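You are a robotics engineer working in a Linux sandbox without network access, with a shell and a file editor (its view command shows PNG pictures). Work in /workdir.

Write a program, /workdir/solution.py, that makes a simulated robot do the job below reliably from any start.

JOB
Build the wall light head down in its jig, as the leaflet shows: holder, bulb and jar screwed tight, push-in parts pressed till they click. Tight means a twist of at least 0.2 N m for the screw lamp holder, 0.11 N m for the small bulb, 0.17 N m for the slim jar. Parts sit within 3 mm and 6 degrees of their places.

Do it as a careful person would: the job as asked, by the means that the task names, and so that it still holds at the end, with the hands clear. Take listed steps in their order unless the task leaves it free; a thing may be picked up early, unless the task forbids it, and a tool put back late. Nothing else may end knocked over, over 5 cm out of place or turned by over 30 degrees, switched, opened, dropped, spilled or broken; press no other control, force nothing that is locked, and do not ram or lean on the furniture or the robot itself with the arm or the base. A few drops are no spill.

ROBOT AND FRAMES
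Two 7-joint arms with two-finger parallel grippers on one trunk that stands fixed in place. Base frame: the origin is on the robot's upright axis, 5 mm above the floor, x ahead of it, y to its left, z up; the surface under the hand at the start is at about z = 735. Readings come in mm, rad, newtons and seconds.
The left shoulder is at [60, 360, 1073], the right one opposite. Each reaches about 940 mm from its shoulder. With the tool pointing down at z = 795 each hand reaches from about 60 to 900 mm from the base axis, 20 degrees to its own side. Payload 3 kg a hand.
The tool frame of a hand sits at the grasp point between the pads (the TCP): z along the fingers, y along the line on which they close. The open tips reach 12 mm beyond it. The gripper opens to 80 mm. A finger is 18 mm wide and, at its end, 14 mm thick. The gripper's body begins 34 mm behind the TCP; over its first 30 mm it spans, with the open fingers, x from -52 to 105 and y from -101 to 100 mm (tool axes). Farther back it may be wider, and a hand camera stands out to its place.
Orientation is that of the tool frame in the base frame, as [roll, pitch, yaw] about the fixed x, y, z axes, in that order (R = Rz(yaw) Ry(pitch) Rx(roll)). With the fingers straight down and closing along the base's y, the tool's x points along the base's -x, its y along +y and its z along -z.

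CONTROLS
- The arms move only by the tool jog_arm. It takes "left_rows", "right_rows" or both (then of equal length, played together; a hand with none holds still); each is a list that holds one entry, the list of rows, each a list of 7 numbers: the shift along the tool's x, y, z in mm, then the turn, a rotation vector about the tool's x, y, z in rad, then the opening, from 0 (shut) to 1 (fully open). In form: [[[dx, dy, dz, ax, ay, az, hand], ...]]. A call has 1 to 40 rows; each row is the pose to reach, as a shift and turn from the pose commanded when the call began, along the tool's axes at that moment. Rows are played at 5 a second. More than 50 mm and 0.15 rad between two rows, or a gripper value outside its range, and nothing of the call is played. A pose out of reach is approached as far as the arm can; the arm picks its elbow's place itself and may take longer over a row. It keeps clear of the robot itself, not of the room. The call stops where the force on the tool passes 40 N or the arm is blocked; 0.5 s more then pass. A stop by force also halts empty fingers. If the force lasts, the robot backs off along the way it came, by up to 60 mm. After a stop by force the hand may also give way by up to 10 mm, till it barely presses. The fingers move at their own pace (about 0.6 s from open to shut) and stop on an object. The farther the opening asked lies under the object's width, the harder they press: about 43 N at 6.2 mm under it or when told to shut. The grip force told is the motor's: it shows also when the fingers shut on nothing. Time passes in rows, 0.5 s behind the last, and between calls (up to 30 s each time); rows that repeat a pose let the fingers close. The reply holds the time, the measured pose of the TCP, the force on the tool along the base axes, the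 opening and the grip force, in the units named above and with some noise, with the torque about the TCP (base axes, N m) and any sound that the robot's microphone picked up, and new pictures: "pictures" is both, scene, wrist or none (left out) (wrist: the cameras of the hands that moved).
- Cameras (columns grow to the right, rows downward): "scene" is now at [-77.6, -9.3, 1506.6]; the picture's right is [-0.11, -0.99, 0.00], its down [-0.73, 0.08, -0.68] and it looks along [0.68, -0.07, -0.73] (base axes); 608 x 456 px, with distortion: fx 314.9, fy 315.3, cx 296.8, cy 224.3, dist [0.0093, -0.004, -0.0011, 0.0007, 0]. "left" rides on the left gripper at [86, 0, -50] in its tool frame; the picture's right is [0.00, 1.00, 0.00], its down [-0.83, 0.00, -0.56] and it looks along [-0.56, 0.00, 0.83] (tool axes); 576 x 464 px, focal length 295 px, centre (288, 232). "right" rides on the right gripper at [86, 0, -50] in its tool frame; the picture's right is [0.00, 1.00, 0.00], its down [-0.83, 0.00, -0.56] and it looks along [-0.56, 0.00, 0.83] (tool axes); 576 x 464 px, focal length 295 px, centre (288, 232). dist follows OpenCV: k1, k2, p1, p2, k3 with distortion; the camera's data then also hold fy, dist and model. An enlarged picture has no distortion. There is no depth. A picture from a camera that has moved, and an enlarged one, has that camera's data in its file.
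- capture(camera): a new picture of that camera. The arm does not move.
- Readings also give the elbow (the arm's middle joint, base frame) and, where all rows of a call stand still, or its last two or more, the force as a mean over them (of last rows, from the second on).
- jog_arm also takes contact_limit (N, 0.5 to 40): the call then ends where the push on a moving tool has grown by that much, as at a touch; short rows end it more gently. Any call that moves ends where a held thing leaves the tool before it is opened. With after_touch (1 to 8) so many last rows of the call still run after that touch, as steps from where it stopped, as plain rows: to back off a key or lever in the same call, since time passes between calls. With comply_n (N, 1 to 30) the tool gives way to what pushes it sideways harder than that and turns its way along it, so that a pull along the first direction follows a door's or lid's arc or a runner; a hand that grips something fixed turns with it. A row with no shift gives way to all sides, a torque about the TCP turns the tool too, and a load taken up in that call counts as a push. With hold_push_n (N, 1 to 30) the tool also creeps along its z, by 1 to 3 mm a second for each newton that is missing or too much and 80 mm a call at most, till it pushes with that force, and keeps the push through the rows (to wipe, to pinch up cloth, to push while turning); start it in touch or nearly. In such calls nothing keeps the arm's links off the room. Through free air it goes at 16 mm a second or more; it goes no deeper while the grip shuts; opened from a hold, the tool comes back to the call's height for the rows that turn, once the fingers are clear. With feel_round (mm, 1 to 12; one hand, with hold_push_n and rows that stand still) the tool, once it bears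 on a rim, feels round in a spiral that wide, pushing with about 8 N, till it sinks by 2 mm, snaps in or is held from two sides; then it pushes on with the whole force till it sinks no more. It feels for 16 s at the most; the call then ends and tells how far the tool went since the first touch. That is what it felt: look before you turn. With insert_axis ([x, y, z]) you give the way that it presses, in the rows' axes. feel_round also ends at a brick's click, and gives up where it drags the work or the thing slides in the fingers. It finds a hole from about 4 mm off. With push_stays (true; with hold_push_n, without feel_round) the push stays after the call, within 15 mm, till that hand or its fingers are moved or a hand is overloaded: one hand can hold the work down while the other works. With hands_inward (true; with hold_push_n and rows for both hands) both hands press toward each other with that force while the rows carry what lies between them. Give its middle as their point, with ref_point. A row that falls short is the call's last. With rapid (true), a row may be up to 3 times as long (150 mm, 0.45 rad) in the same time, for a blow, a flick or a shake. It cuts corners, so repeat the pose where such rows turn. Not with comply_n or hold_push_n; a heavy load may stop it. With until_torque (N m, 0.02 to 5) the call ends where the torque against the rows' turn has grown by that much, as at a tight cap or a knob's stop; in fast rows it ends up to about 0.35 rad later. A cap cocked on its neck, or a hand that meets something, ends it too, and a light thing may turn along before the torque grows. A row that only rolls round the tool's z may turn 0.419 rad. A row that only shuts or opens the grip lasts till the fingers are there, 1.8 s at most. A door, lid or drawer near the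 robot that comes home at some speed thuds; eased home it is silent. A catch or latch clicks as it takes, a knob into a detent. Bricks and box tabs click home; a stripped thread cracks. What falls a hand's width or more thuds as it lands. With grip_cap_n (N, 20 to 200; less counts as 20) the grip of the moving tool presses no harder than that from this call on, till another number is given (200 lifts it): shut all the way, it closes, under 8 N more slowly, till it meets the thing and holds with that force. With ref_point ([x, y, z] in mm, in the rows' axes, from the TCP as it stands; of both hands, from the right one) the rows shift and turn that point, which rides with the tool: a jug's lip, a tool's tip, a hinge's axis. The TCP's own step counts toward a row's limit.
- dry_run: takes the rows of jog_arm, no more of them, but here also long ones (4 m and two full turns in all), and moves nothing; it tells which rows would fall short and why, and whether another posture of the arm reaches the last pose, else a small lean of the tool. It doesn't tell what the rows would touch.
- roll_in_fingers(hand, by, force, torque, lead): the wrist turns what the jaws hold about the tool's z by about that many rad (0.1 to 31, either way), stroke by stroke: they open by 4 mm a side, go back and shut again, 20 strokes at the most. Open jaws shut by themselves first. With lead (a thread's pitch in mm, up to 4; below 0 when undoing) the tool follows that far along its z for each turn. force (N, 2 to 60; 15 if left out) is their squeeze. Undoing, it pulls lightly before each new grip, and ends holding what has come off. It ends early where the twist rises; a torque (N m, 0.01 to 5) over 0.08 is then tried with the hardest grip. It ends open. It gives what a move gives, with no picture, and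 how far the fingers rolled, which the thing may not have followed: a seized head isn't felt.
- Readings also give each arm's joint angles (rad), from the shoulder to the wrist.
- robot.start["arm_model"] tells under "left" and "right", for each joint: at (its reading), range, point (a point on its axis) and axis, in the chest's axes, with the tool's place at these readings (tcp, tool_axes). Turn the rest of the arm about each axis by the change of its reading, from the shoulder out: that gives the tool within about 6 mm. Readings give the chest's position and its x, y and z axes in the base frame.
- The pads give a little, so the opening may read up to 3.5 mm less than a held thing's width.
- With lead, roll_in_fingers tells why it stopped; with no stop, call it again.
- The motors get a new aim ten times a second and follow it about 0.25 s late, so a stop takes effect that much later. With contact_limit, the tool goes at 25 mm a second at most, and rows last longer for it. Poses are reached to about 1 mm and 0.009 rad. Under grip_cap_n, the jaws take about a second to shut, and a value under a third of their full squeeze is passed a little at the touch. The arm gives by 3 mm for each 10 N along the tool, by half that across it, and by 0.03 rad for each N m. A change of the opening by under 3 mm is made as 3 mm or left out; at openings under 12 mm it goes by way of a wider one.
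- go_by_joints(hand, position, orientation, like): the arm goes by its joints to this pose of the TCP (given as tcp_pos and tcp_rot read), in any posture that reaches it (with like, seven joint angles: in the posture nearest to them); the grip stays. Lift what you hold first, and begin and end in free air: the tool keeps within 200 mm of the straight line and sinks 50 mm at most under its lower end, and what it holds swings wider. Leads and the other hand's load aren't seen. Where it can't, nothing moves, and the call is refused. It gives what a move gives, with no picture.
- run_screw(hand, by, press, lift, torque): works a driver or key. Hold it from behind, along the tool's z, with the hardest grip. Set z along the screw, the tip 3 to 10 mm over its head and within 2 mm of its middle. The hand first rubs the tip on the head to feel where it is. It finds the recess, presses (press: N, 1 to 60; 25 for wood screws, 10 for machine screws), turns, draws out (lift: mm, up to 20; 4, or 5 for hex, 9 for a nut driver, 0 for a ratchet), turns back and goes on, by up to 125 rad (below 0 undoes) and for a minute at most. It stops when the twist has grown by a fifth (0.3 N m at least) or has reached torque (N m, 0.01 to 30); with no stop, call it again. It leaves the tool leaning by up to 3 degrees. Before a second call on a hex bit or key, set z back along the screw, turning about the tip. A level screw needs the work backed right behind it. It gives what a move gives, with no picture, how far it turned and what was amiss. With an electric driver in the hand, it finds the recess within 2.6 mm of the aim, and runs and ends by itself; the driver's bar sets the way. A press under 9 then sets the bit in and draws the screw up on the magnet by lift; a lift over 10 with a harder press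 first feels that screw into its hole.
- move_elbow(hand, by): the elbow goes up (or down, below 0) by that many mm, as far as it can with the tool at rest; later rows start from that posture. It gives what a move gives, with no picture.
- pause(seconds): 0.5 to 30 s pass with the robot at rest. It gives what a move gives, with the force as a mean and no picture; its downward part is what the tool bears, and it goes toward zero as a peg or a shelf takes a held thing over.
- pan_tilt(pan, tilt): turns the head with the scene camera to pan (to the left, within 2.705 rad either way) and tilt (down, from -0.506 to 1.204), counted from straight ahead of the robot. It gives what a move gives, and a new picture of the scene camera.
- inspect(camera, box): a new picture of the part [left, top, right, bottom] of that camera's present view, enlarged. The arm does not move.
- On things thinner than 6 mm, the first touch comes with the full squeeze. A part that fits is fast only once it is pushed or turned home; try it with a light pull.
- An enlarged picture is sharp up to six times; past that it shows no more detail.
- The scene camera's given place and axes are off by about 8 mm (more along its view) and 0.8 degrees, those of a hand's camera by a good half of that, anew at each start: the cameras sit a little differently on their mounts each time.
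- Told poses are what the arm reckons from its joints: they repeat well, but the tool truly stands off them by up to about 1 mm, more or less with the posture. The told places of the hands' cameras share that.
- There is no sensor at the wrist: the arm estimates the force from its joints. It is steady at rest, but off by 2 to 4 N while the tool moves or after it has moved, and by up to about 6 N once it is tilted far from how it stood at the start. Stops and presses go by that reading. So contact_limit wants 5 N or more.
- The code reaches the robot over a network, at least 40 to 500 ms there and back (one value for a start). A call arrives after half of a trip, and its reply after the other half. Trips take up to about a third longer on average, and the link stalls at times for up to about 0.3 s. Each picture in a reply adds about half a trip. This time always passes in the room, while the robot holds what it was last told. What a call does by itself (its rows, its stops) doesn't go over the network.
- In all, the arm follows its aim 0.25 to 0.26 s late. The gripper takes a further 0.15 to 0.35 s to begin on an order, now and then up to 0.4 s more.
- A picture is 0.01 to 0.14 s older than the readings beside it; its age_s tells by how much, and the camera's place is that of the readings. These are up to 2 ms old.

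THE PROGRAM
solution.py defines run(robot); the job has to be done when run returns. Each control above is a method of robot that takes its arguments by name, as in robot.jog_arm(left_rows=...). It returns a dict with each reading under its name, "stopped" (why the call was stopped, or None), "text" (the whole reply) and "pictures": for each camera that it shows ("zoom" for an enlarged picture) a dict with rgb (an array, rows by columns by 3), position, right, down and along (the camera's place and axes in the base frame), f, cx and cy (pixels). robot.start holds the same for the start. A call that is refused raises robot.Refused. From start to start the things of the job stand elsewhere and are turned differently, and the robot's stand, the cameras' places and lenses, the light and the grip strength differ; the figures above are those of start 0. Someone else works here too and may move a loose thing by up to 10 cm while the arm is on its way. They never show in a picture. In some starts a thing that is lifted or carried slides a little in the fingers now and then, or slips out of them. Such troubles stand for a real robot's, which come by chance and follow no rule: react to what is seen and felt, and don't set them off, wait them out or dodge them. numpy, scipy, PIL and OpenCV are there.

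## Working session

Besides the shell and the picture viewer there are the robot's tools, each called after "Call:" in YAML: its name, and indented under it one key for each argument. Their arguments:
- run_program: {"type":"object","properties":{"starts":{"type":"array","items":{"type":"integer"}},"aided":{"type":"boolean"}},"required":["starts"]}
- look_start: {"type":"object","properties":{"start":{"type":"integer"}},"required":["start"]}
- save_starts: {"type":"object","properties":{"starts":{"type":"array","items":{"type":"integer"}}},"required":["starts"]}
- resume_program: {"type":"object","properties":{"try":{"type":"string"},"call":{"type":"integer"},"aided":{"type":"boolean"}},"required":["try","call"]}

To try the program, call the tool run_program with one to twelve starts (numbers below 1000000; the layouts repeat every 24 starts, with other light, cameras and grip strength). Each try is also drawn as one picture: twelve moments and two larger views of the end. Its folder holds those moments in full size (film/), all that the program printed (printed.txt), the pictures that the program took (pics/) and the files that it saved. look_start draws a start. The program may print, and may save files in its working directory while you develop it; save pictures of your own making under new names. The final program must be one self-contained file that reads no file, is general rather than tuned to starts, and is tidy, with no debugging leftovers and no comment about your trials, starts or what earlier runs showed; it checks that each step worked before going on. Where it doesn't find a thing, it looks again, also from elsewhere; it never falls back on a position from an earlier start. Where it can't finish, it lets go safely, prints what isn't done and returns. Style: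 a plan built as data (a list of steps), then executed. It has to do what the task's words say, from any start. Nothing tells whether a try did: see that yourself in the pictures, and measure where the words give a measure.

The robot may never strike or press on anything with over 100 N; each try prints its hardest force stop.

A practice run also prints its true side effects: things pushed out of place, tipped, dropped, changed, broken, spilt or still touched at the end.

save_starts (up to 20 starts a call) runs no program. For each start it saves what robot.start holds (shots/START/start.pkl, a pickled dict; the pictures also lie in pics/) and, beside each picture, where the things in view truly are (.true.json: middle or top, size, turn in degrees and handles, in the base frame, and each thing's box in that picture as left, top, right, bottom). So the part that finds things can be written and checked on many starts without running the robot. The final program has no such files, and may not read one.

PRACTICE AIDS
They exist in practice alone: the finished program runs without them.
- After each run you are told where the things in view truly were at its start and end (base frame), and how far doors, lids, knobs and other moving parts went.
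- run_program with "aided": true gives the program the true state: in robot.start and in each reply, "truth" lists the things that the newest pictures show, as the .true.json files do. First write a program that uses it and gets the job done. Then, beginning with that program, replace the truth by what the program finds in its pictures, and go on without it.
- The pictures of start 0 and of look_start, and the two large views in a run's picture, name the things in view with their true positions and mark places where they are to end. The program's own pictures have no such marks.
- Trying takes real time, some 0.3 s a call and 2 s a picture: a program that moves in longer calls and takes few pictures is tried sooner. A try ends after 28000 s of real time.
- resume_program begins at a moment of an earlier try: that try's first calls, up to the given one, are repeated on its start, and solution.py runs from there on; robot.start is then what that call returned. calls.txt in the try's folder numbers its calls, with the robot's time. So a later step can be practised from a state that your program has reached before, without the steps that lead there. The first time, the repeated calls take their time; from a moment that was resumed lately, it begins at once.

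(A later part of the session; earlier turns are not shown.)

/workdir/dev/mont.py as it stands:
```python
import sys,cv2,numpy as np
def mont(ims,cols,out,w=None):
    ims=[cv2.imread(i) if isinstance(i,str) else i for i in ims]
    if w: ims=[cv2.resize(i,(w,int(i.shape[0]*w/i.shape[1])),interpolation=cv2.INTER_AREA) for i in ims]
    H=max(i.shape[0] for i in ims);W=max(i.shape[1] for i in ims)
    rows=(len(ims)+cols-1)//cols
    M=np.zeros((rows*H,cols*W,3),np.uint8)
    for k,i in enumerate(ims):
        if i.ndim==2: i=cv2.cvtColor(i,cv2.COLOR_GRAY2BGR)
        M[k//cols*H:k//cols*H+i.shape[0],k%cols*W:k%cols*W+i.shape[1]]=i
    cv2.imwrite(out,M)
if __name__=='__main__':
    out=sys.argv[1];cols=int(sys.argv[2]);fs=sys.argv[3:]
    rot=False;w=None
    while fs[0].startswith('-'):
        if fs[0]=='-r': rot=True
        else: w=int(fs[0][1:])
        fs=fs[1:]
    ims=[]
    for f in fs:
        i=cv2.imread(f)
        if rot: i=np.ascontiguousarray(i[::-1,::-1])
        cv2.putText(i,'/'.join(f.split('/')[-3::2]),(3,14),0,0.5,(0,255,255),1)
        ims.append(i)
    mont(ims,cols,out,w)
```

View /workdir/v/g.png

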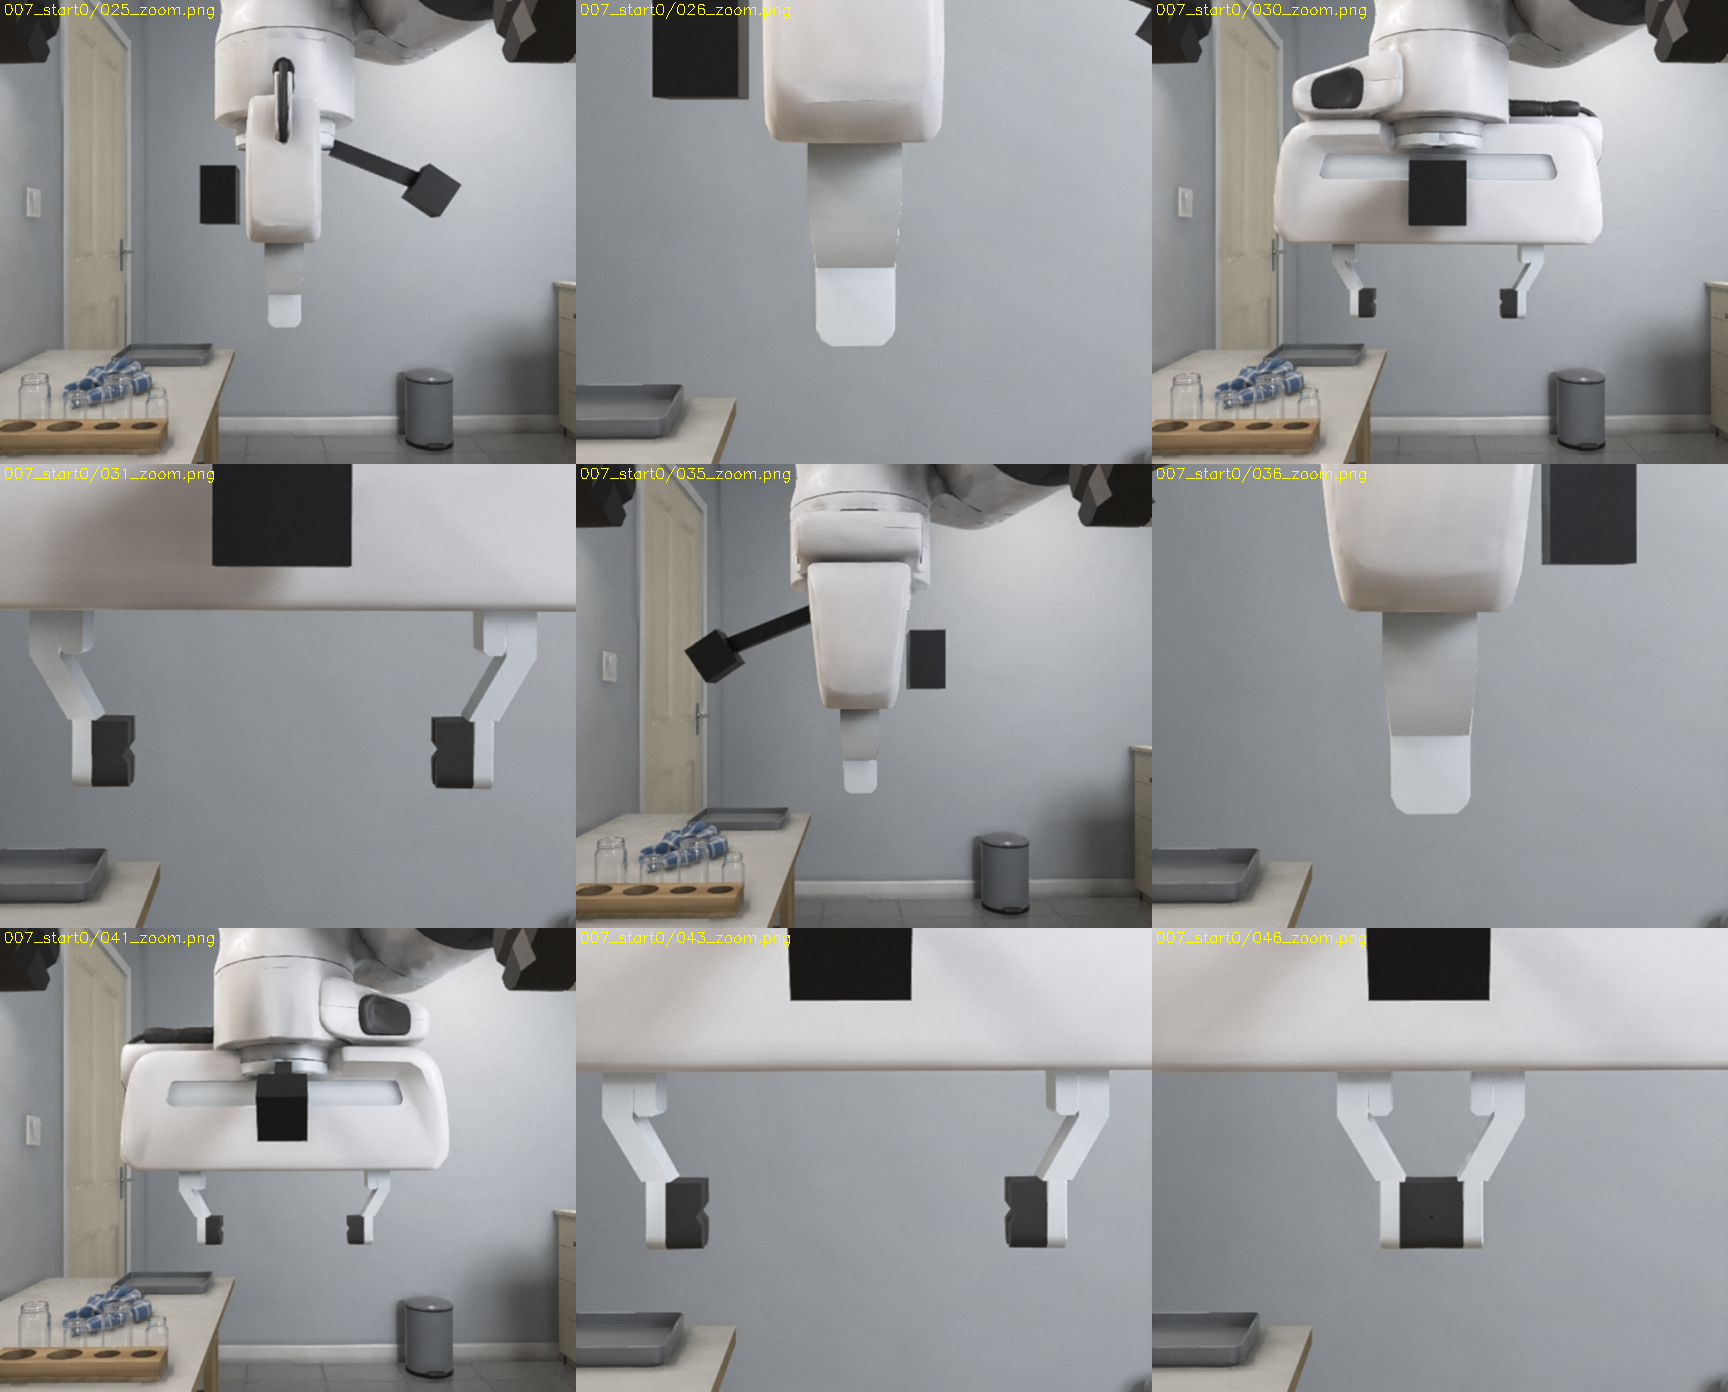

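```bash
cd /workdir; mkdir -p src; cat > src/00_head.py <<'E'
"""Builds the wall light head down in its jig, in the order of the leaflet.

Lengths are in mm, angles in rad, and a pose is a 4 x 4 matrix in the base frame.
"""
import itertools
from collections import namedtuple

import cv2
import numpy as np
from scipy.spatial.transform import Rotation

cv2.setNumThreads(1)

PI = np.pi
DEG = PI / 180
X, Y, Z = np.eye(3)


class Trouble(Exception):
    """A step did not work out as it was tried."""


# ---------------------------------------------------------------- poses

def unit(v):
    v = np.asarray(v, float)
    return v / np.maximum(np.linalg.norm(v, axis=-1, keepdims=True), 1e-12)


def norm(v):
    return float(np.linalg.norm(v))


def pose(position=(0, 0, 0), axes=None):
    out = np.eye(4)
    out[:3, 3] = position
    if axes is not None:
        out[:3, :3] = axes[:3, :3]
    return out


def shift(x=0.0, y=0.0, z=0.0):
    return pose((x, y, z))


def turn(vector):
    return pose(axes=cv2.Rodrigues(np.asarray(vector, float))[0])


def turn_about(point, vector):
    return pose(point) @ turn(vector) @ pose(-np.asarray(point))


def rotvec(frame):
    return Rotation.from_matrix(frame[..., :3, :3]).as_rotvec()


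def swing(a, b):
    """The shortest rotation vector that takes direction a to direction b."""
    axis = np.cross(a, b)
    return unit(axis) * np.arctan2(norm(axis), np.dot(a, b))


def inv(frame):
    return pose(-frame[:3, :3].T @ frame[:3, 3], frame[:3, :3].T)


def apply(frame, points):
    return np.asarray(points, float) @ frame[:3, :3].T + frame[:3, 3]


def gap(a, b):
    """Distance and angle between two poses."""
    return norm(a[:3, 3] - b[:3, 3]), norm(rotvec(inv(a) @ b))


def between(a, b, share):
    axes = a @ turn(share * rotvec(inv(a) @ b))
    return pose(a[:3, 3] + share * (b[:3, 3] - a[:3, 3]), axes)


def heading(frame):
    return np.arctan2(frame[1, 0], frame[0, 0])


def wrap(angle, period=2 * PI):
    return (angle + period / 2) % period - period / 2


DOWN = turn(PI * Y)
E
cat > src/40_kin.py <<'E'


# ---------------------------------------------------------------- the arm's joints

class Chain:
    """Forward and inverse kinematics of one arm, for many postures at once."""

    def __init__(self, model, chest):
        self.home = np.array(model["at"])
        self.low, self.high = np.array(model["range"]).T
        self.points = apply(chest, model["point"])
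        self.axes = unit(model["axis"]) @ chest[:3, :3].T
        tool_axes = Rotation.from_matrix(np.array(model["tool_axes"]).T).as_matrix()
        self.tool = chest @ pose(model["tcp"], tool_axes)
        self.skew = np.array([np.cross(np.eye(3), axis) for axis in self.axes])
        self.easy = (self.low + self.high) / 2
        self.easy[[1, 3, 5]] = 0.2, 1.9, 1.1

    def forward(self, joints):
        """Tool poses, joint points and joint axes for rows of joint angles."""
        change = np.atleast_2d(joints) - self.home
        count = len(change)
        sin, cos = np.sin(change)[..., None, None], np.cos(change)[..., None, None]
        turns = np.eye(3) + sin * self.skew + (1 - cos) * (self.skew @ self.skew)
        links = np.diff(np.vstack([self.points, self.tool[:3, 3]]), axis=0)
        frame, place = np.eye(3)[None], np.tile(self.points[0], (count, 1))
        points, axes = np.empty((2, count, 7, 3))
        for k in range(7):
            points[:, k], axes[:, k] = place, frame @ self.axes[k]
            frame = frame @ turns[:, k]
            place = place + frame @ links[k]
        tools = np.tile(np.eye(4), (count, 1, 1))
        tools[:, :3, :3], tools[:, :3, 3] = frame @ self.tool[:3, :3], place
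        return tools, points, axes

    def track(self, goals, joints, rounds=24):
        """Joint angles that reach the goals from the given ones, and what each posture costs."""
        goals = np.asarray(goals).reshape(-1, 4, 4)
        joints = np.array(np.broadcast_to(joints, (len(goals), 7)))
        for k in range(rounds + 1):
            tools, points, axes = self.forward(joints)
            miss = np.hstack([(goals[:, :3, 3] - tools[:, :3, 3]) / 400,
                              rotvec(goals[:, :3, :3] @ tools[:, :3, :3].swapaxes(1, 2))])
            if k == rounds:
                break
            lever = np.cross(axes, tools[:, None, :3, 3] - points) / 400
            jacobian = np.concatenate([lever, axes], axis=2).swapaxes(1, 2)
            wish = np.maximum(self.low + 0.45 - joints, 0) - np.maximum(joints - self.high + 0.45, 0)
            wish[:, 2] -= 0.25 * joints[:, 2]
            wish *= 0.8 * (k < rounds - 3)
            rest = miss[..., None] - jacobian @ wish[..., None]
            gram = jacobian @ jacobian.swapaxes(1, 2) + 0.002 * np.eye(6)
            step = wish + (jacobian.swapaxes(1, 2) @ np.linalg.solve(gram, rest))[..., 0]
            step /= np.maximum(np.abs(step).max(axis=1, keepdims=True) / 0.5, 1)
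            joints = np.clip(joints + step, self.low, self.high)
        room = np.minimum(joints - self.low, self.high - joints)
        cost = (12 * (np.maximum(0.45 - room, 0) ** 2).sum(axis=1)
                + (joints - self.easy) ** 2 @ [0.03, 0.05, 0.5, 0.05, 0.08, 0.05, 0.02]
                + 8 * np.maximum(0.85 - joints[:, 3], 0) ** 2
                + 8 * np.maximum(0.35 - joints[:, 5], 0) ** 2)
        return joints, np.where(np.linalg.norm(miss, axis=1) < 0.003, cost, np.inf)

    def solve(self, goals):
        """The easiest elbow-up posture for each goal, and its cost (infinite if out of reach)."""
        goals = np.asarray(goals).reshape(-1, 4, 4)
        reach = goals[:, :3, 3] - 200 * goals[:, :3, 2] - self.points[0]
        seeds = np.tile(self.easy, (2, len(goals), 1))
        seeds[..., 0] = np.arctan2(reach[:, 1], reach[:, 0]) * np.sign(self.axes[0, 2])
        seeds[..., 6] += [[-1.4], [1.4]]
        joints, cost = self.track(np.concatenate([goals, goals]), seeds.reshape(-1, 7))
        best = cost.reshape(2, -1).argmin(axis=0) * len(goals) + np.arange(len(goals))
        return joints[best], cost[best]
E
cat > dev/mot0.py <<'E'

import pickle, time, os
class Arm:
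    def __init__(s,bot,name):
        s.bot=bot; s.name=name; st=bot.state
        s.chain=Chain(st['arm_model'][name],pose(st['chest position'],Rotation.from_matrix(np.array(st['chest axes']).T).as_matrix()))
        s.aim=s.pose; s.opening=80.
    @property
    def pose(s): return pose(s.bot.state[s.name+'_tcp_pos'],Rotation.from_euler('xyz',s.bot.state[s.name+'_tcp_rot']).as_matrix())
    @property
    def joints(s): return np.array(s.bot.state[s.name+'_joint angles'])
    def rows(s,poses):
        b=inv(s.aim)
        return [[[*map(float,(b@p)[:3,3]),*map(float,rotvec(b@p)),s.opening/80] for p in poses]]
    def play(s,poses,**k):
        for i in range(0,len(poses),40):
            part=poses[i:i+40]
            r=s.bot.call('jog_arm',**{s.name+'_rows':s.rows(part)},**k); s.aim=part[-1]
            if r['stopped'] or gap(s.aim,s.pose)[0]>4 or gap(s.aim,s.pose)[1]>0.04:
                print('SHORT',s.name,r['stopped'],gap(s.aim,s.pose),extra(r)); s.aim=s.pose; break
        return r
    def line(s,goal,step=45,**k):
        d,a=gap(s.aim,goal); n=int(max(1,np.ceil(d/step),np.ceil(a/0.14)))
        return s.play([between(s.aim,goal,(i+1)/n) for i in range(n)],**k)
    def go(s,goal,**k):
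        q,c=s.chain.solve(goal)
        if not np.isfinite(c[0]): print('unreachable',goal[:3,3]); return None
        u=np.linspace(0,1,200)[:,None]
        T=s.chain.forward(s.joints+(q[0]-s.joints)*u)[0]
        T[:,:3,3]=s.aim[:3,3]+(goal[:3,3]-s.aim[:3,3])*u; T[-1]=goal
        out=[];last=s.aim
        for a,b in zip(T[:-1],T[1:]):
            d,an=gap(last,b)
            if d>48 or an>0.14: out.append(a); last=a
        return s.play(out+[goal],**k)
def extra(r):
    return {k:v for k,v in r.items() if not (k.startswith(('left_','right_','chest','head')) or k in('t','text','pictures','truth','stopped') or 'joints allow' in k)}
class Bot:
    def __init__(s,robot):
        s.robot=robot; s.state=dict(robot.start); s.left=Arm(s,'left'); s.right=Arm(s,'right'); s.shots=[]
    def call(s,name,**k):
        r=getattr(s.robot,name)(**k); s.state.update(r); return r
E
cat > dev/e1.py <<'E'
def run(robot):
    b=Bot(robot); L,R=b.left,b.right
    def err(a): 
        e=a.pose@inv(a.aim); print(a.name,b.state['t'],np.round(a.pose[:3,3]-a.aim[:3,3],2),np.round(rotvec(e),4),b.state[a.name+'_ft_force'],b.state[a.name+'_ft_torque'])
    for p,yaw in (([600,200,950],0),([500,100,1000],-1)):
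        L.go(pose(p,turn(yaw*Z)@DOWN)); err(L)
        for k in range(2): L.line(L.aim); err(L)
        for k in range(2): b.call('pause',seconds=1); err(L)
        print('steps')
        for k in range(5): L.line(shift(x=0.3)@L.aim); err(L)
        print('down')
        for k in range(4): L.line(shift(z=-5)@L.aim,step=2.5); err(L)
    G=pose([520,0,1000],turn(PI/2*X)@turn(PI/2*Z)@DOWN)
    print(G.round(2), R.chain.solve(G))
    R.opening=14; L.opening=30
    L.go(pose([520,200,1150],DOWN))
    R.go(G); err(R); print(R.joints)
    for yaw in (-PI/2,0):
        L.go(pose([520,0,1100],turn(yaw*Z)@DOWN)); err(L)
        for z in (1060,1045,1035,1028,1024,1021,1018,1015):
            r=L.line(pose([520,2,z],turn(yaw*Z)@DOWN),contact_limit=6); print(z,extra(r)); err(L)
            if r['stopped']: break
        b.call('inspect',camera='scene',box=[170,90,370,240])
        L.line(shift(z=80)@L.aim)
E
cat src/00_head.py src/40_kin.py dev/mot0.py dev/e1.py > solution.py
```

```text
(no output)
```

Call:
run_program:
  starts: [0]
  aided: true

```text
start 0: the program ran to its end; ended at 65 s after 52 calls; force stops 0; side effects: none; picture: runs/008_start0/film.png
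truly, at the start (base frame, mm): lamp jig middle [643.0, 19.0, 784.0], turned 43.0 degrees; cone hood middle [739.0, 346.0, 819.0], turned -89.0 degrees; centring disc middle [839.0, 170.0, 751.0], turned -51.0 degrees; centring disc middle [648.0, 199.0, 754.0], turned -89.0 degrees; spacer tube middle [580.0, 285.0, 766.0], turned -149.0 degrees; drilled lid middle [611.0, 372.0, 752.0], turned -89.0 degrees; sealing sleeve middle [536.0, 353.0, 755.0], turned -69.0 degrees; bracket pipe middle [831.0, -289.0, 799.0], turned 39.0 degrees; wall plate middle [653.0, -406.0, 794.0], turned -89.0 degrees; screw lamp holder middle [533.0, 405.0, 758.0], turned -160.0 degrees; small bulb middle [510.0, 221.0, 759.0], turned 107.0 degrees; slim jar middle [845.0, -430.0, 766.0], turned 56.0 degrees; trim collar middle [644.0, -230.0, 757.0], turned -89.0 degrees; lever connector middle [547.0, -210.0, 761.0], turned -89.0 degrees; lever connector middle [522.0, -429.0, 751.0], turned 153.0 degrees; bracket cover middle [656.0, -336.0, 764.0], turned -89.0 degrees
truly, at the end (base frame, mm): lamp jig middle [643.0, 19.0, 784.0], turned 43.0 degrees; cone hood middle [739.0, 346.0, 819.0], turned -89.0 degrees; centring disc middle [839.0, 170.0, 751.0], turned -51.0 degrees; centring disc middle [648.0, 199.0, 754.0], turned -89.0 degrees; spacer tube middle [580.0, 285.0, 766.0], turned -149.0 degrees; drilled lid middle [611.0, 372.0, 752.0], turned -89.0 degrees; sealing sleeve middle [536.0, 353.0, 755.0], turned -69.0 degrees; bracket pipe middle [831.0, -289.0, 799.0], turned 39.0 degrees; wall plate middle [653.0, -406.0, 794.0], turned -89.0 degrees; screw lamp holder middle [533.0, 405.0, 758.0], turned -160.0 degrees; small bulb middle [510.0, 221.0, 759.0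], turned 107.0 degrees; slim jar middle [845.0, -430.0, 766.0], turned 56.0 degrees; trim collar middle [644.0, -230.0, 757.0], turned -89.0 degrees; lever connector middle [547.0, -210.0, 761.0], turned -89.0 degrees; lever connector middle [522.0, -429.0, 751.0], turned 153.0 degrees; bracket cover middle [656.0, -336.0, 764.0], turned -89.0 degrees
0.05, 0.15]
left 29.2 [ 0.2 -0.1  0.1] [ 0.0017  0.003  -0.0016] [1.0, 0.3, 0.1] [-0.19, 0.06, 0.2]
left 30.3 [-0.  -0.2  0.5] [ 0.0017  0.003  -0.0016] [0.8, 0.1, 0.1] [-0.11, 0.01, 0.13]
left 31.4 [-0.1 -0.2  0.5] [ 0.0017  0.003  -0.0016] [1.3, 0.2, 0.2] [-0.12, 0.06, 0.18]
[[  -0.   -1.    0.  520.]
 [   0.    0.    1.    0.]
 [  -1.    0.    0. 1000.]
 [   0.    0.    0.    1.]] (array([[ 0.32211717,  0.27586656,  0.03244068,  2.29646077,  1.86772138,
         1.37596145, -2.60292111]]), array([0.36073188]))
right 38.2 [ 0.1  0.3 -0.4] [-0.0016  0.0008 -0.0026] [-0.2, 1.1, -2.4] [0.26, -0.01, 0.17]
[ 0.169  0.281  0.194  2.295  1.85   1.333 -2.611]
left 41.3 [-0.7 -0.7 -0.4] [ 0.002   0.0036 -0.0038] [0.4, 0.7, 0.1] [-0.09, 0.21, 0.09]
1060 {}
left 43.6 [ 0.1 -0.4 -0.2] [-0.004   0.0026  0.0002] [0.1, 0.1, 0.6] [-0.12, -0.13, 0.08]
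1045 {}
left 44.9 [-0.2 -0.2 -0.3] [-0.004   0.0026  0.0002] [0.6, -0.2, 1.0] [-0.03, 0.01, 0.17]
1035 {}
left 45.9 [-0.2 -0.3  0.5] [-0.004   0.0026  0.0002] [0.7, 0.6, 1.6] [-0.12, -0.01, 0.14]
1028 {}
left 46.9 [ 0.1 -0.4  0.3] [-0.004   0.0026  0.0002] [0.9, 0.5, 1.8] [-0.26, 0.01, 0.14]
1024 {}
left 47.8 [-0.1 -0.3  0.4] [-0.002   0.0026  0.0002] [1.0, 0.5, 2.1] [-0.17, 0.0, 0.13]
1021 {}
left 48.6 [-0.5 -0.5  0.2] [-0.004   0.0026  0.0002] [1.1, 0.5, 1.6] [-0.06, 0.03, 0.09]
1018 {}
left 49.5 [-0.1 -0.9  1.9] [-0.005   0.0026 -0.0018] [0.4, 1.2, 5.5] [-0.1, 0.09, 0.11]
SHORT left None (4.43283205186028, 0.007401576702275477) {}
1015 {}
left 50.4 [0. 0. 0.] [0. 0. 0.] [-1.2, 0.7, 9.1] [-0.23, 0.08, 0.13]
SHORT left None (4.012480529547776, 0.0044721353587145836) {}
left 54.9 [ 0.   0.7 -0.1] [ 0.0036 -0.002   0.0016] [-0.1, -0.1, 0.0] [-0.08, -0.14, 0.04]
1060 {}
left 57.2 [-0.1  0.4 -0.6] [ 0.0036 -0.002  -0.0016] [1.3, 1.1, 0.7] [-0.22, 0.21, 0.05]
1045 {}
left 58.5 [-0.4  0.5 -0.4] [ 0.0036 -0.002  -0.0016] [0.9, 1.0, 1.5] [-0.08, 0.05, 0.09]
1035 {}
left 59.5 [-0.3  0.3  0.1] [ 0.0036 -0.002  -0.0016] [0.9, 0.7, 1.4] [-0.15, 0.03, 0.06]
1028 {}
left 60.5 [-0.5  0.3 -0.7] [ 0.0036 -0.002  -0.0016] [0.5, 0.3, 1.3] [-0.13, 0.05, 0.1]
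1024 {}
left 61.4 [-0.5  0.3  0.1] [ 0.0036 -0.002  -0.0016] [0.2, 0.0, 0.8] [-0.11, -0.08, 0.18]
1021 {}
left 62.3 [-0.3  0.4 -0.1] [ 0.0036 -0.002  -0.0016] [0.5, -0.2, 0.9] [0.01, -0.02, 0.05]
1018 {}
left 63.1 [-0.2  0.3 -0.3] [ 0.0036 -0.002  -0.0016] [0.6, -0.3, 1.0] [0.0, 0.06, -0.01]
1015 {}
left 64.0 [-0.1  0.1  1.3] [ 0.0006 -0.006  -0.0016] [0.7, -0.4, 4.2] [-0.15, 0.03, 0.02]
```

```bash
cd /workdir; cat runs/008_start0/printed.txt | cut -c1-400
```

```text
left 1.2 [-0.2  0.3  0.5] [-0.0016  0.002   0.0016] [0.0, 0.1, 1.0] [-0.12, -0.14, 0.14]
left 2.1 [-0.5 -0.7  0.2] [0.0006 0.     0.0036] [0.0, 0.3, 0.5] [-0.09, -0.05, 0.09]
left 3.0 [-0.5 -0.6  0.3] [0.0006 0.     0.0036] [-0.1, 0.5, 0.5] [-0.11, -0.09, 0.08]
left 4.7 [-0.5 -0.6  0.3] [0.0006 0.     0.0036] [-0.1, 0.5, 0.4] [-0.11, -0.09, 0.08]
left 6.4 [-0.5 -0.6  0.3] [0.0006 0.     0.0036] [-0.2, 0.5, 0.4] [-0.1, -0.09, 0.09]
steps
left 7.3 [-0.8 -0.6  0.3] [0.0006 0.     0.0036] [-0.2, 0.5, 0.5] [-0.1, -0.07, 0.09]
left 8.2 [-0.1 -0.7  0.2] [0.0006 0.     0.0036] [-0.6, 0.7, 0.5] [-0.07, -0.13, 0.07]
left 9.1 [-0.4 -0.7  0.1] [0.0006 0.     0.0036] [-0.4, 0.5, 0.4] [-0.09, -0.1, 0.09]
left 10.0 [-0.7 -0.7  0.2] [0.0006 0.     0.0036] [-0.4, 0.6, 0.5] [-0.06, -0.11, 0.09]
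left 10.9 [ 0.  -0.6  0.3] [0.0006 0.     0.0036] [-0.6, 0.4, 0.5] [-0.03, -0.13, 0.07]
down
left 12.0 [-0.5 -0.3  0.1] [0.0006 0.     0.0036] [-0.3, 0.7, 0.8] [-0.06, 0.02, -0.06]
left 13.1 [-0.4 -0.4  0. ] [0.0006 0.002  0.0036] [-0.7, 0.4, 0.9] [-0.15, -0.1, 0.01]
left 14.1 [-0.3 -0.5  0.1] [0.0006 0.     0.0036] [-0.5, 0.1, 1.4] [-0.04, -0.11, 0.08]
left 15.2 [-0.2 -0.3  0.4] [0.0006 0.     0.0036] [-1.0, 0.1, 0.7] [-0.1, 0.04, 0.11]
left 17.5 [-0.8  0.3  0.5] [ 0.0015  0.0014 -0.0036] [0.8, 0.2, 0.2] [-0.16, 0.03, -0.02]
left 18.4 [-0.5  0.2  0.1] [ 0.0017  0.003  -0.0016] [0.8, 0.2, 0.3] [-0.15, 0.08, 0.02]
left 19.3 [-0.5  0.2  0.1] [ 0.0017  0.003  -0.0016] [1.0, 0.2, 0.3] [-0.15, 0.08, 0.03]
left 21.0 [-0.6  0.2  0.1] [ 0.0017  0.003  -0.0016] [0.9, 0.4, 0.3] [-0.17, 0.08, 0.03]
left 22.6 [-0.6  0.2  0.1] [ 0.0017  0.003  -0.0016] [0.9, 0.3, 0.2] [-0.16, 0.09, 0.04]
steps
left 23.5 [-0.8  0.2  0.1] [ 0.0017  0.003  -0.0016] [0.8, 0.2, 0.3] [-0.15, 0.08, 0.04]
left 24.4 [-0.1  0.2 -0.1] [ 0.0017  0.003  -0.0016] [0.9, 0.0, 0.1] [-0.23, 0.14, 0.09]
left 25.3 [-0.5  0.2 -0.1] [ 0.0017  0.003  -0.0016] [0.7, 0.1, 0.1] [-0.26, 0.13, 0.09]
left 26.2 [ 0.3 -0.2 -0.1] [ 0.0017  0.003  -0.0016] [0.6, 0.1, 0.2] [-0.2, 0.07, 0.14]
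left 27.0 [-0.  -0.2 -0.2] [ 0.0017  0.003  -0.0016] [0.8, 0.1, 0.0] [-0.2, 0.08, 0.13]
down
left 28.1 [-0.   0.1  0.2] [ 0.0017  0.003  -0.0016] [0.8, 0.0, 0.3] [-0.11, 0.05, 0.15]
left 29.2 [ 0.2 -0.1  0.1] [ 0.0017  0.003  -0.0016] [1.0, 0.3, 0.1] [-0.19, 0.06, 0.2]
left 30.3 [-0.  -0.2  0.5] [ 0.0017  0.003  -0.0016] [0.8, 0.1, 0.1] [-0.11, 0.01, 0.13]
left 31.4 [-0.1 -0.2  0.5] [ 0.0017  0.003  -0.0016] [1.3, 0.2, 0.2] [-0.12, 0.06, 0.18]
[[  -0.   -1.    0.  520.]
 [   0.    0.    1.    0.]
 [  -1.    0.    0. 1000.]
 [   0.    0.    0.    1.]] (array([[ 0.32211717,  0.27586656,  0.03244068,  2.29646077,  1.86772138,
         1.37596145, -2.60292111]]), array([0.36073188]))
right 38.2 [ 0.1  0.3 -0.4] [-0.0016  0.0008 -0.0026] [-0.2, 1.1, -2.4] [0.26, -0.01, 0.17]
[ 0.169  0.281  0.194  2.295  1.85   1.333 -2.611]
left 41.3 [-0.7 -0.7 -0.4] [ 0.002   0.0036 -0.0038] [0.4, 0.7, 0.1] [-0.09, 0.21, 0.09]
1060 {}
left 43.6 [ 0.1 -0.4 -0.2] [-0.004   0.0026  0.0002] [0.1, 0.1, 0.6] [-0.12, -0.13, 0.08]
1045 {}
left 44.9 [-0.2 -0.2 -0.3] [-0.004   0.0026  0.0002] [0.6, -0.2, 1.0] [-0.03, 0.01, 0.17]
1035 {}
left 45.9 [-0.2 -0.3  0.5] [-0.004   0.0026  0.0002] [0.7, 0.6, 1.6] [-0.12, -0.01, 0.14]
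1028 {}
left 46.9 [ 0.1 -0.4  0.3] [-0.004   0.0026  0.0002] [0.9, 0.5, 1.8] [-0.26, 0.01, 0.14]
1024 {}
left 47.8 [-0.1 -0.3  0.4] [-0.002   0.0026  0.0002] [1.0, 0.5, 2.1] [-0.17, 0.0, 0.13]
1021 {}
left 48.6 [-0.5 -0.5  0.2] [-0.004   0.0026  0.0002] [1.1, 0.5, 1.6] [-0.06, 0.03, 0.09]
1018 {}
left 49.5 [-0.1 -0.9  1.9] [-0.005   0.0026 -0.0018] [0.4, 1.2, 5.5] [-0.1, 0.09, 0.11]
SHORT left None (4.43283205186028, 0.007401576702275477) {}
1015 {}
left 50.4 [0. 0. 0.] [0. 0. 0.] [-1.2, 0.7, 9.1] [-0.23, 0.08, 0.13]
SHORT left None (4.012480529547776, 0.0044721353587145836) {}
left 54.9 [ 0.   0.7 -0.1] [ 0.0036 -0.002   0.0016] [-0.1, -0.1, 0.0] [-0.08, -0.14, 0.04]
1060 {}
left 57.2 [-0.1  0.4 -0.6] [ 0.0036 -0.002  -0.0016] [1.3, 1.1, 0.7] [-0.22, 0.21, 0.05]
1045 {}
left 58.5 [-0.4  0.5 -0.4] [ 0.0036 -0.002  -0.0016] [0.9, 1.0, 1.5] [-0.08, 0.05, 0.09]
1035 {}
left 59.5 [-0.3  0.3  0.1] [ 0.0036 -0.002  -0.0016] [0.9, 0.7, 1.4] [-0.15, 0.03, 0.06]
1028 {}
left 60.5 [-0.5  0.3 -0.7] [ 0.0036 -0.002  -0.0016] [0.5, 0.3, 1.3] [-0.13, 0.05, 0.1]
1024 {}
left 61.4 [-0.5  0.3  0.1] [ 0.0036 -0.002  -0.0016] [0.2, 0.0, 0.8] [-0.11, -0.08, 0.18]
1021 {}
left 62.3 [-0.3  0.4 -0.1] [ 0.0036 -0.002  -0.0016] [0.5, -0.2, 0.9] [0.01, -0.02, 0.05]
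1018 {}
left 63.1 [-0.2  0.3 -0.3] [ 0.0036 -0.002  -0.0016] [0.6, -0.3, 1.0] [0.0, 0.06, -0.01]
1015 {}
left 64.0 [-0.1  0.1  1.3] [ 0.0006 -0.006  -0.0016] [0.7, -0.4, 4.2] [-0.15, 0.03, 0.02]
```

```bash
cd /workdir; cat >> dev/mot0.py <<'E'
CAM=pose([86,0,-50],np.array([[0,1,0],[-0.8265,0,-0.5629],[-0.5629,0,0.8265]]).T)
def shot(b,arm,box,tag):
    r=b.call('capture',camera=arm.name) if box is None else b.call('inspect',camera=arm.name,box=[int(v) for v in box])
    p=dict(list(r['pictures'].values())[0]); p['png']=cv2.imencode('.png',p.pop('rgb'))[1]
    p.update(hand=arm.name,tool=arm.pose,tag=tag,box=box,joints=arm.joints,width=b.state[arm.name+'_grip_width']); b.shots.append(p)
def zoom_on(b,arm,c,rad,tag):
    q=apply(inv(arm.pose@CAM),c)
    if q[2]<40: return
    u,v=288+295*q[0]/q[2],232+295*q[1]/q[2]; h=max(39,295*rad/q[2]*norm(q)/q[2]+5); w=h*576/464
    if u<0.6*h or u>576-0.6*h or v<0.6*h or v>464-0.6*h: return
    if h>230: return shot(b,arm,None,tag)
    u=np.clip(u,w,576-w); v=np.clip(v,h,464-h)
    shot(b,arm,[u-w,v-h,u+w,v+h],tag)
def cam_pose(eye,yaw,tilt):
    R=turn(yaw*Z)@turn(tilt*Y)@DOWN
    return pose(np.array(eye)-R[:3,:3]@CAM[:3,3],R)
E
cat > dev/e2.py <<'E'
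def run(robot):
    b=Bot(robot); L,R=b.left,b.right
    tr=robot.start['truth']; T={t['name']:t for t in tr}
    jig=np.array(T['lamp jig']['centre']); z0=jig[2]-49
    items=[(t['name']+str(i),np.array(t['centre']),0.5*norm(t['size'])*0.85) for i,t in enumerate(tr)]
    wp=pose(T['wall plate']['centre'],turn((T['wall plate']['yaw']+90)*DEG*Z))
    for i,y in enumerate((15,60,130,190)): items.append((f'seat{i}',apply(wp,[-105,y,-42]),38))
    hd=pose(T['cone hood']['centre'],turn((T['cone hood']['yaw']+90)*DEG*Z))
    items.append(('bulbseat',apply(hd,[-200,-145,-65]),35))
    R.go(pose([400,-450,1100],DOWN))
    for arm,sg in ((L,1),(R,-1)):
        mine=[i for i in items if sg*(i[1][1]-jig[1])>10]
        c=np.mean([i[1] for i in mine],axis=0)
        for yaw,tilt,back,h in ((0,0,150,300),(-1.4,0,150,280),(1.4,0,150,280),(0,0.5,20,300),(0,-0.45,270,220),(-sg*2.6,0.2,70,280)):
            if arm.go(cam_pose([jig[0]-back*np.cos(yaw),jig[1]-back*np.sin(yaw),z0+h],yaw,tilt)) is None: continue
            b.call('pause',seconds=0.5); zoom_on(b,arm,jig,110,'lamp jig0')
        for yaw,tilt,back,h in ((0,0,220,300),(-1.4,0,220,300),(1.4,0,220,300),(0,0.5,40,340),(0,0.2,-30,330),(0,-0.4,330,200),(-sg*0.9,-0.45,330,200),(sg*0.9,-0.45,330,200),(-sg*2.7,0.1,160,300)):
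            if arm.go(cam_pose([c[0]-back*np.cos(yaw),c[1]-back*np.sin(yaw),z0+300],yaw,tilt)) is None: continue
            arm.line(shift(z=h-300)@arm.aim)
            b.call('pause',seconds=0.5); shot(b,arm,None,'full')
            for n,p,rad in mine: zoom_on(b,arm,p,rad,n)
            arm.line(shift(z=300-h)@arm.aim)
        arm.go(pose([400,sg*450,1100],DOWN))
        for w in (80,40,0):
            arm.opening=w; arm.line(arm.aim); b.call('pause',seconds=0.5); shot(b,arm,[100,162,476,464] if w else [213,290,363,410],'fingers')
    pickle.dump(dict(shots=b.shots,truth=tr),open('data.pkl','wb')); print(len(b.shots))
E
cat src/00_head.py src/40_kin.py dev/mot0.py dev/e2.py > solution.py; df -h . | tail -1
```

```text
/dev/vda        252G  1.5G   80G   2% /
```

Call:
run_program:
  starts: [1,15,23]
  aided: true

```text
start 1: the program ran to its end; ended at 231 s after 282 calls; force stops 0; side effects: none; picture: runs/009_start1/film.png
truly, at the start (base frame, mm): lamp jig middle [569.0, -39.0, 796.0], turned -88.0 degrees; cone hood middle [618.0, 320.0, 831.0], turned -88.0 degrees; centring disc middle [721.0, 188.0, 763.0], turned -133.0 degrees; centring disc middle [577.0, 170.0, 766.0], turned 68.0 degrees; spacer tube middle [432.0, 214.0, 778.0], turned 78.0 degrees; drilled lid middle [454.0, 381.0, 764.0], turned 72.0 degrees; sealing sleeve middle [423.0, 256.0, 767.0], turned -88.0 degrees; bracket pipe middle [669.0, -274.0, 811.0], turned -176.0 degrees; wall plate middle [557.0, -454.0, 806.0], turned -87.0 degrees; screw lamp holder middle [367.0, 331.0, 766.0], turned -116.0 degrees; small bulb middle [420.0, 51.0, 763.0], turned 88.0 degrees; slim jar middle [413.0, -480.0, 780.0], turned 125.0 degrees; trim collar middle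 [695.0, -453.0, 769.0], turned -179.0 degrees; lever connector middle [560.0, -271.0, 763.0], turned -11.0 degrees; lever connector middle [483.0, -214.0, 760.0], turned 93.0 degrees; bracket cover middle [559.0, -342.0, 776.0], turned 13.0 degrees
truly, at the end (base frame, mm): lamp jig middle [569.0, -39.0, 796.0], turned -88.0 degrees; cone hood middle [618.0, 320.0, 831.0], turned -88.0 degrees; centring disc middle [721.0, 188.0, 763.0], turned -133.0 degrees; centring disc middle [577.0, 170.0, 766.0], turned 68.0 degrees; spacer tube middle [432.0, 214.0, 778.0], turned 78.0 degrees; drilled lid middle [454.0, 381.0, 764.0], turned 72.0 degrees; sealing sleeve middle [423.0, 256.0, 767.0], turned -88.0 degrees; bracket pipe middle [669.0, -274.0, 811.0], turned -176.0 degrees; wall plate middle [557.0, -454.0, 806.0], turned -87.0 degrees; screw lamp holder middle [367.0, 331.0, 766.0], turned -116.0 degrees; small bulb middle [420.0, 51.0, 763.0], turned 88.0 degrees; slim jar middle [413.0, -480.0, 780.0], turned 125.0 degrees; trim collar middle [695.0, -453.0, 769.0], turned -179.0 degrees; lever connector middle [560.0, -271.0, 763.0], turned -11.0 degrees; lever connector middle [483.0, -214.0, 760.0], turned 93.0 degrees; bracket cover middle [559.0, -342.0, 776.0], turned 13.0 degrees
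unreachable [ 261.48019167  231.01204786 1034.43692774]
unreachable [ 289.03697103 -357.41113049 1034.43692774]
179

start 15: the program ran to its end; ended at 273 s after 286 calls; force stops 0; side effects: none; picture: runs/009_start15/film.png
truly, at the start (base frame, mm): lamp jig middle [621.0, -12.0, 787.0], turned 94.0 degrees; cone hood middle [622.0, 355.0, 822.0], turned -89.0 degrees; centring disc middle [689.0, 161.0, 757.0], turned -57.0 degrees; centring disc middle [531.0, 208.0, 757.0], turned -89.0 degrees; spacer tube middle [522.0, 340.0, 769.0], turned 121.0 degrees; drilled lid middle [509.0, 412.0, 754.0], turned 156.0 degrees; sealing sleeve middle [457.0, 300.0, 758.0], turned 159.0 degrees; bracket pipe middle [680.0, -283.0, 802.0], turned 99.0 degrees; wall plate middle [548.0, -433.0, 797.0], turned -85.0 degrees; screw lamp holder middle [419.0, 374.0, 765.0], turned -89.0 degrees; small bulb middle [366.0, 183.0, 753.0], turned -122.0 degrees; slim jar middle [676.0, -413.0, 794.0], turned -85.0 degrees; trim collar middle [494.0, -223.0, 759.0], turned 87.0 degrees; lever connector middle [372.0, -239.0, 748.0], turned 179.0 degrees; lever connector middle [477.0, -384.0, 754.0], turned -15.0 degrees; bracket cover middle [575.0, -371.0, 767.0], turned 111.0 degrees
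truly, at the end (base frame, mm): lamp jig middle [621.0, -12.0, 787.0], turned 94.0 degrees; cone hood middle [622.0, 355.0, 822.0], turned -89.0 degrees; centring disc middle [689.0, 161.0, 757.0], turned -57.0 degrees; centring disc middle [531.0, 208.0, 757.0], turned -89.0 degrees; spacer tube middle [522.0, 340.0, 769.0], turned 121.0 degrees; drilled lid middle [509.0, 412.0, 754.0], turned 156.0 degrees; sealing sleeve middle [457.0, 300.0, 758.0], turned 159.0 degrees; bracket pipe middle [680.0, -283.0, 802.0], turned 99.0 degrees; wall plate middle [548.0, -433.0, 797.0], turned -85.0 degrees; screw lamp holder middle [419.0, 374.0, 765.0], turned -89.0 degrees; small bulb middle [366.0, 183.0, 753.0], turned -122.0 degrees; slim jar middle [676.0, -413.0, 794.0], turned -85.0 degrees; trim collar middle [494.0, -223.0, 759.0], turned 87.0 degrees; lever connector middle [372.0, -239.0, 748.0], turned 179.0 degrees; lever connector middle [477.0, -384.0, 754.0], turned -15.0 degrees; bracket cover middle [575.0, -371.0, 767.0], turned 111.0 degrees
unreachable [ 273.07783592  282.1701781  1025.43692774]
unreachable [ 274.243227   -338.28259147 1025.43692774]
183

start 23: the program ran to its end; ended at 226 s after 255 calls; force stops 0; side effects: none; picture: runs/009_start23/film.png
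truly, at the start (base frame, mm): lamp jig middle [549.0, -83.0, 798.0], turned 167.0 degrees; cone hood middle [613.0, 254.0, 833.0], turned -93.0 degrees; centring disc middle [700.0, 90.0, 764.0], turned 93.0 degrees; centring disc middle [562.0, 105.0, 768.0], turned -162.0 degrees; spacer tube middle [474.0, 187.0, 780.0], turned 122.0 degrees; drilled lid middle [466.0, 302.0, 765.0], turned 178.0 degrees; sealing sleeve middle [380.0, 226.0, 769.0], turned -44.0 degrees; bracket pipe middle [591.0, -380.0, 813.0], turned -85.0 degrees; wall plate middle [431.0, -490.0, 808.0], turned -95.0 degrees; screw lamp holder middle [386.0, 327.0, 771.0], turned 34.0 degrees; small bulb middle [403.0, 152.0, 773.0], turned -78.0 degrees; slim jar middle [561.0, -492.0, 805.0], turned -95.0 degrees; trim collar middle [441.0, -313.0, 770.0], turned -95.0 degrees; lever connector middle [305.0, -257.0, 761.0], turned 175.0 degrees; lever connector middle [381.0, -411.0, 765.0], turned -27.0 degrees; bracket cover middle [470.0, -443.0, 778.0], turned 82.0 degrees
truly, at the end (base frame, mm): lamp jig middle [549.0, -83.0, 798.0], turned 167.0 degrees; cone hood middle [613.0, 254.0, 833.0], turned -93.0 degrees; centring disc middle [700.0, 90.0, 764.0], turned 93.0 degrees; centring disc middle [562.0, 105.0, 768.0], turned -162.0 degrees; spacer tube middle [474.0, 187.0, 780.0], turned 122.0 degrees; drilled lid middle [466.0, 302.0, 765.0], turned 178.0 degrees; sealing sleeve middle [380.0, 226.0, 769.0], turned -44.0 degrees; bracket pipe middle [591.0, -380.0, 813.0], turned -85.0 degrees; wall plate middle [431.0, -490.0, 808.0], turned -95.0 degrees; screw lamp holder middle [386.0, 327.0, 771.0], turned 34.0 degrees; small bulb middle [403.0, 152.0, 773.0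], turned -78.0 degrees; slim jar middle [561.0, -492.0, 805.0], turned -95.0 degrees; trim collar middle [441.0, -313.0, 770.0], turned -95.0 degrees; lever connector middle [305.0, -257.0, 761.0], turned 175.0 degrees; lever connector middle [381.0, -411.0, 765.0], turned -27.0 degrees; bracket cover middle [470.0, -443.0, 778.0], turned 82.0 degrees
unreachable [ 256.42498253  195.85176763 1036.43692774]
SHORT left None (18.495199074831614, 0.0031078674787836298) {'left hand out of reach, approached as far as the arm can': 'row 3 (row 3: joint 2, 4 at its end (1 is at the shoulder); short by 19.0 mm and 0.0 rad)'}
unreachable [ 344.26698894   15.04952019 1041.38468082]
unreachable [ 276.91134047 -392.35433475  999.        ]
unreachable [ 179.59350307 -392.35433475 1036.43692774]
SHORT right None (159.44823199878962, 0.8540131290732678) {'right hand out of reach, approached as far as the arm can': "row 9 (row 9: the arm would meet the robot's body; short by 24.0 mm and 0.14 rad)"}
SHORT right None (100.30024925193375, 0.004655846800154848) {'right hand out of reach, approached as far as the arm can': 'row 1 (row 1: joint 4 at its end (1 is at the shoulder); short by 33.0 mm and 0.0 rad)'}
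160
```

```bash
cd /workdir
cat > dev/dat.py <<'E'
import pickle,cv2,numpy as np,sys,glob
sys.path.insert(0,'/workdir/dev')
from mont import mont
np.set_printoptions(precision=2,suppress=True,linewidth=170)
def load(run):
    d=pickle.load(open(f'/workdir/runs/{run}/data.pkl','rb'))
    for s in d['shots']: s['rgb']=cv2.imdecode(s.pop('png'),1)
    return d
E
python3 - <<'E'
exec(open('dev/dat.py').read()); exec(open('src/00_head.py').read())
for r in (1,15,23):
  d=load(f'009_start{r}')
  for h in ('left','right'):
    M=np.array([inv(s['tool'])@pose(s['position'],np.array([s['right'],s['down'],s['along']]).T) for s in d['shots'] if s['hand']==h and s['tag']=='full'])
    print(r,h,M[:,:3,3].mean(0),M[:,:3,3].std(0),rotvec(M).mean(0)*1000,rotvec(M).std(0)*1000,[s['f'] for s in d['shots'] if s['hand']==h and s['tag']=='full'][0])
d=load('009_start1')
for s in d['shots'][8:14]: print(s['box'] and [int(v) for v in s['box']],s['rgb'].shape,s['f'],s['cx'],s['cy'])
ims=[]
for r in (1,15,23):
  d=load(f'009_start{r}')
  for i,s in enumerate(d['shots']):
    if s['tag'].startswith(('bracket pipe','wall plate')):
        im=np.ascontiguousarray(s['rgb'][::-1,::-1,::-1]); im=(255*(im/255)**0.7).astype('uint8'); cv2.putText(im,f'{r}:{i}',(5,35),0,1.2,(0,255,255),2); ims.append(im)
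mont(ims,8,'v/a.png',w=240)
E
```

```text
1 left [ 85.72   0.33 -51.62] [0.15 0.15 0.13] [-467.39 -467.66 1519.85] [0.67 0.98 0.5 ] 294.6
1 right [ 85.33   0.1  -49.22] [0.13 0.11 0.19] [-467.52 -468.32 1520.12] [1.26 1.03 0.48] 294.6
15 left [ 85.74   0.25 -51.58] [0.12 0.2  0.15] [-467.44 -467.59 1520.07] [1.08 1.44 0.4 ] 294.6
15 right [ 85.31   0.05 -49.28] [0.1  0.13 0.21] [-467.78 -467.29 1520.55] [0.9  1.   0.64] 294.6
23 left [ 85.67   0.36 -51.58] [0.08 0.1  0.11] [-467.45 -467.94 1519.13] [0.63 0.55 0.48] 294.6
23 right [ 85.41   0.19 -49.24] [0.19 0.13 0.16] [-467.27 -467.51 1519.64] [0.96 0.86 0.45] 294.6
[212, 319, 309, 397] (464, 576, 3) 1749.6 451.3 -516.2
[187, 255, 296, 343] (464, 576, 3) 1553.5 533.2 -121.3
[222, 173, 319, 251] (464, 576, 3) 1749.6 391.9 350.8
[370, 184, 466, 262] (464, 576, 3) 1752.7 -485.3 285.5
[261, 161, 358, 239] (464, 576, 3) 1749.6 160.3 422.0
[342, 109, 438, 187] (464, 576, 3) 1752.7 -318.8 731.7
```

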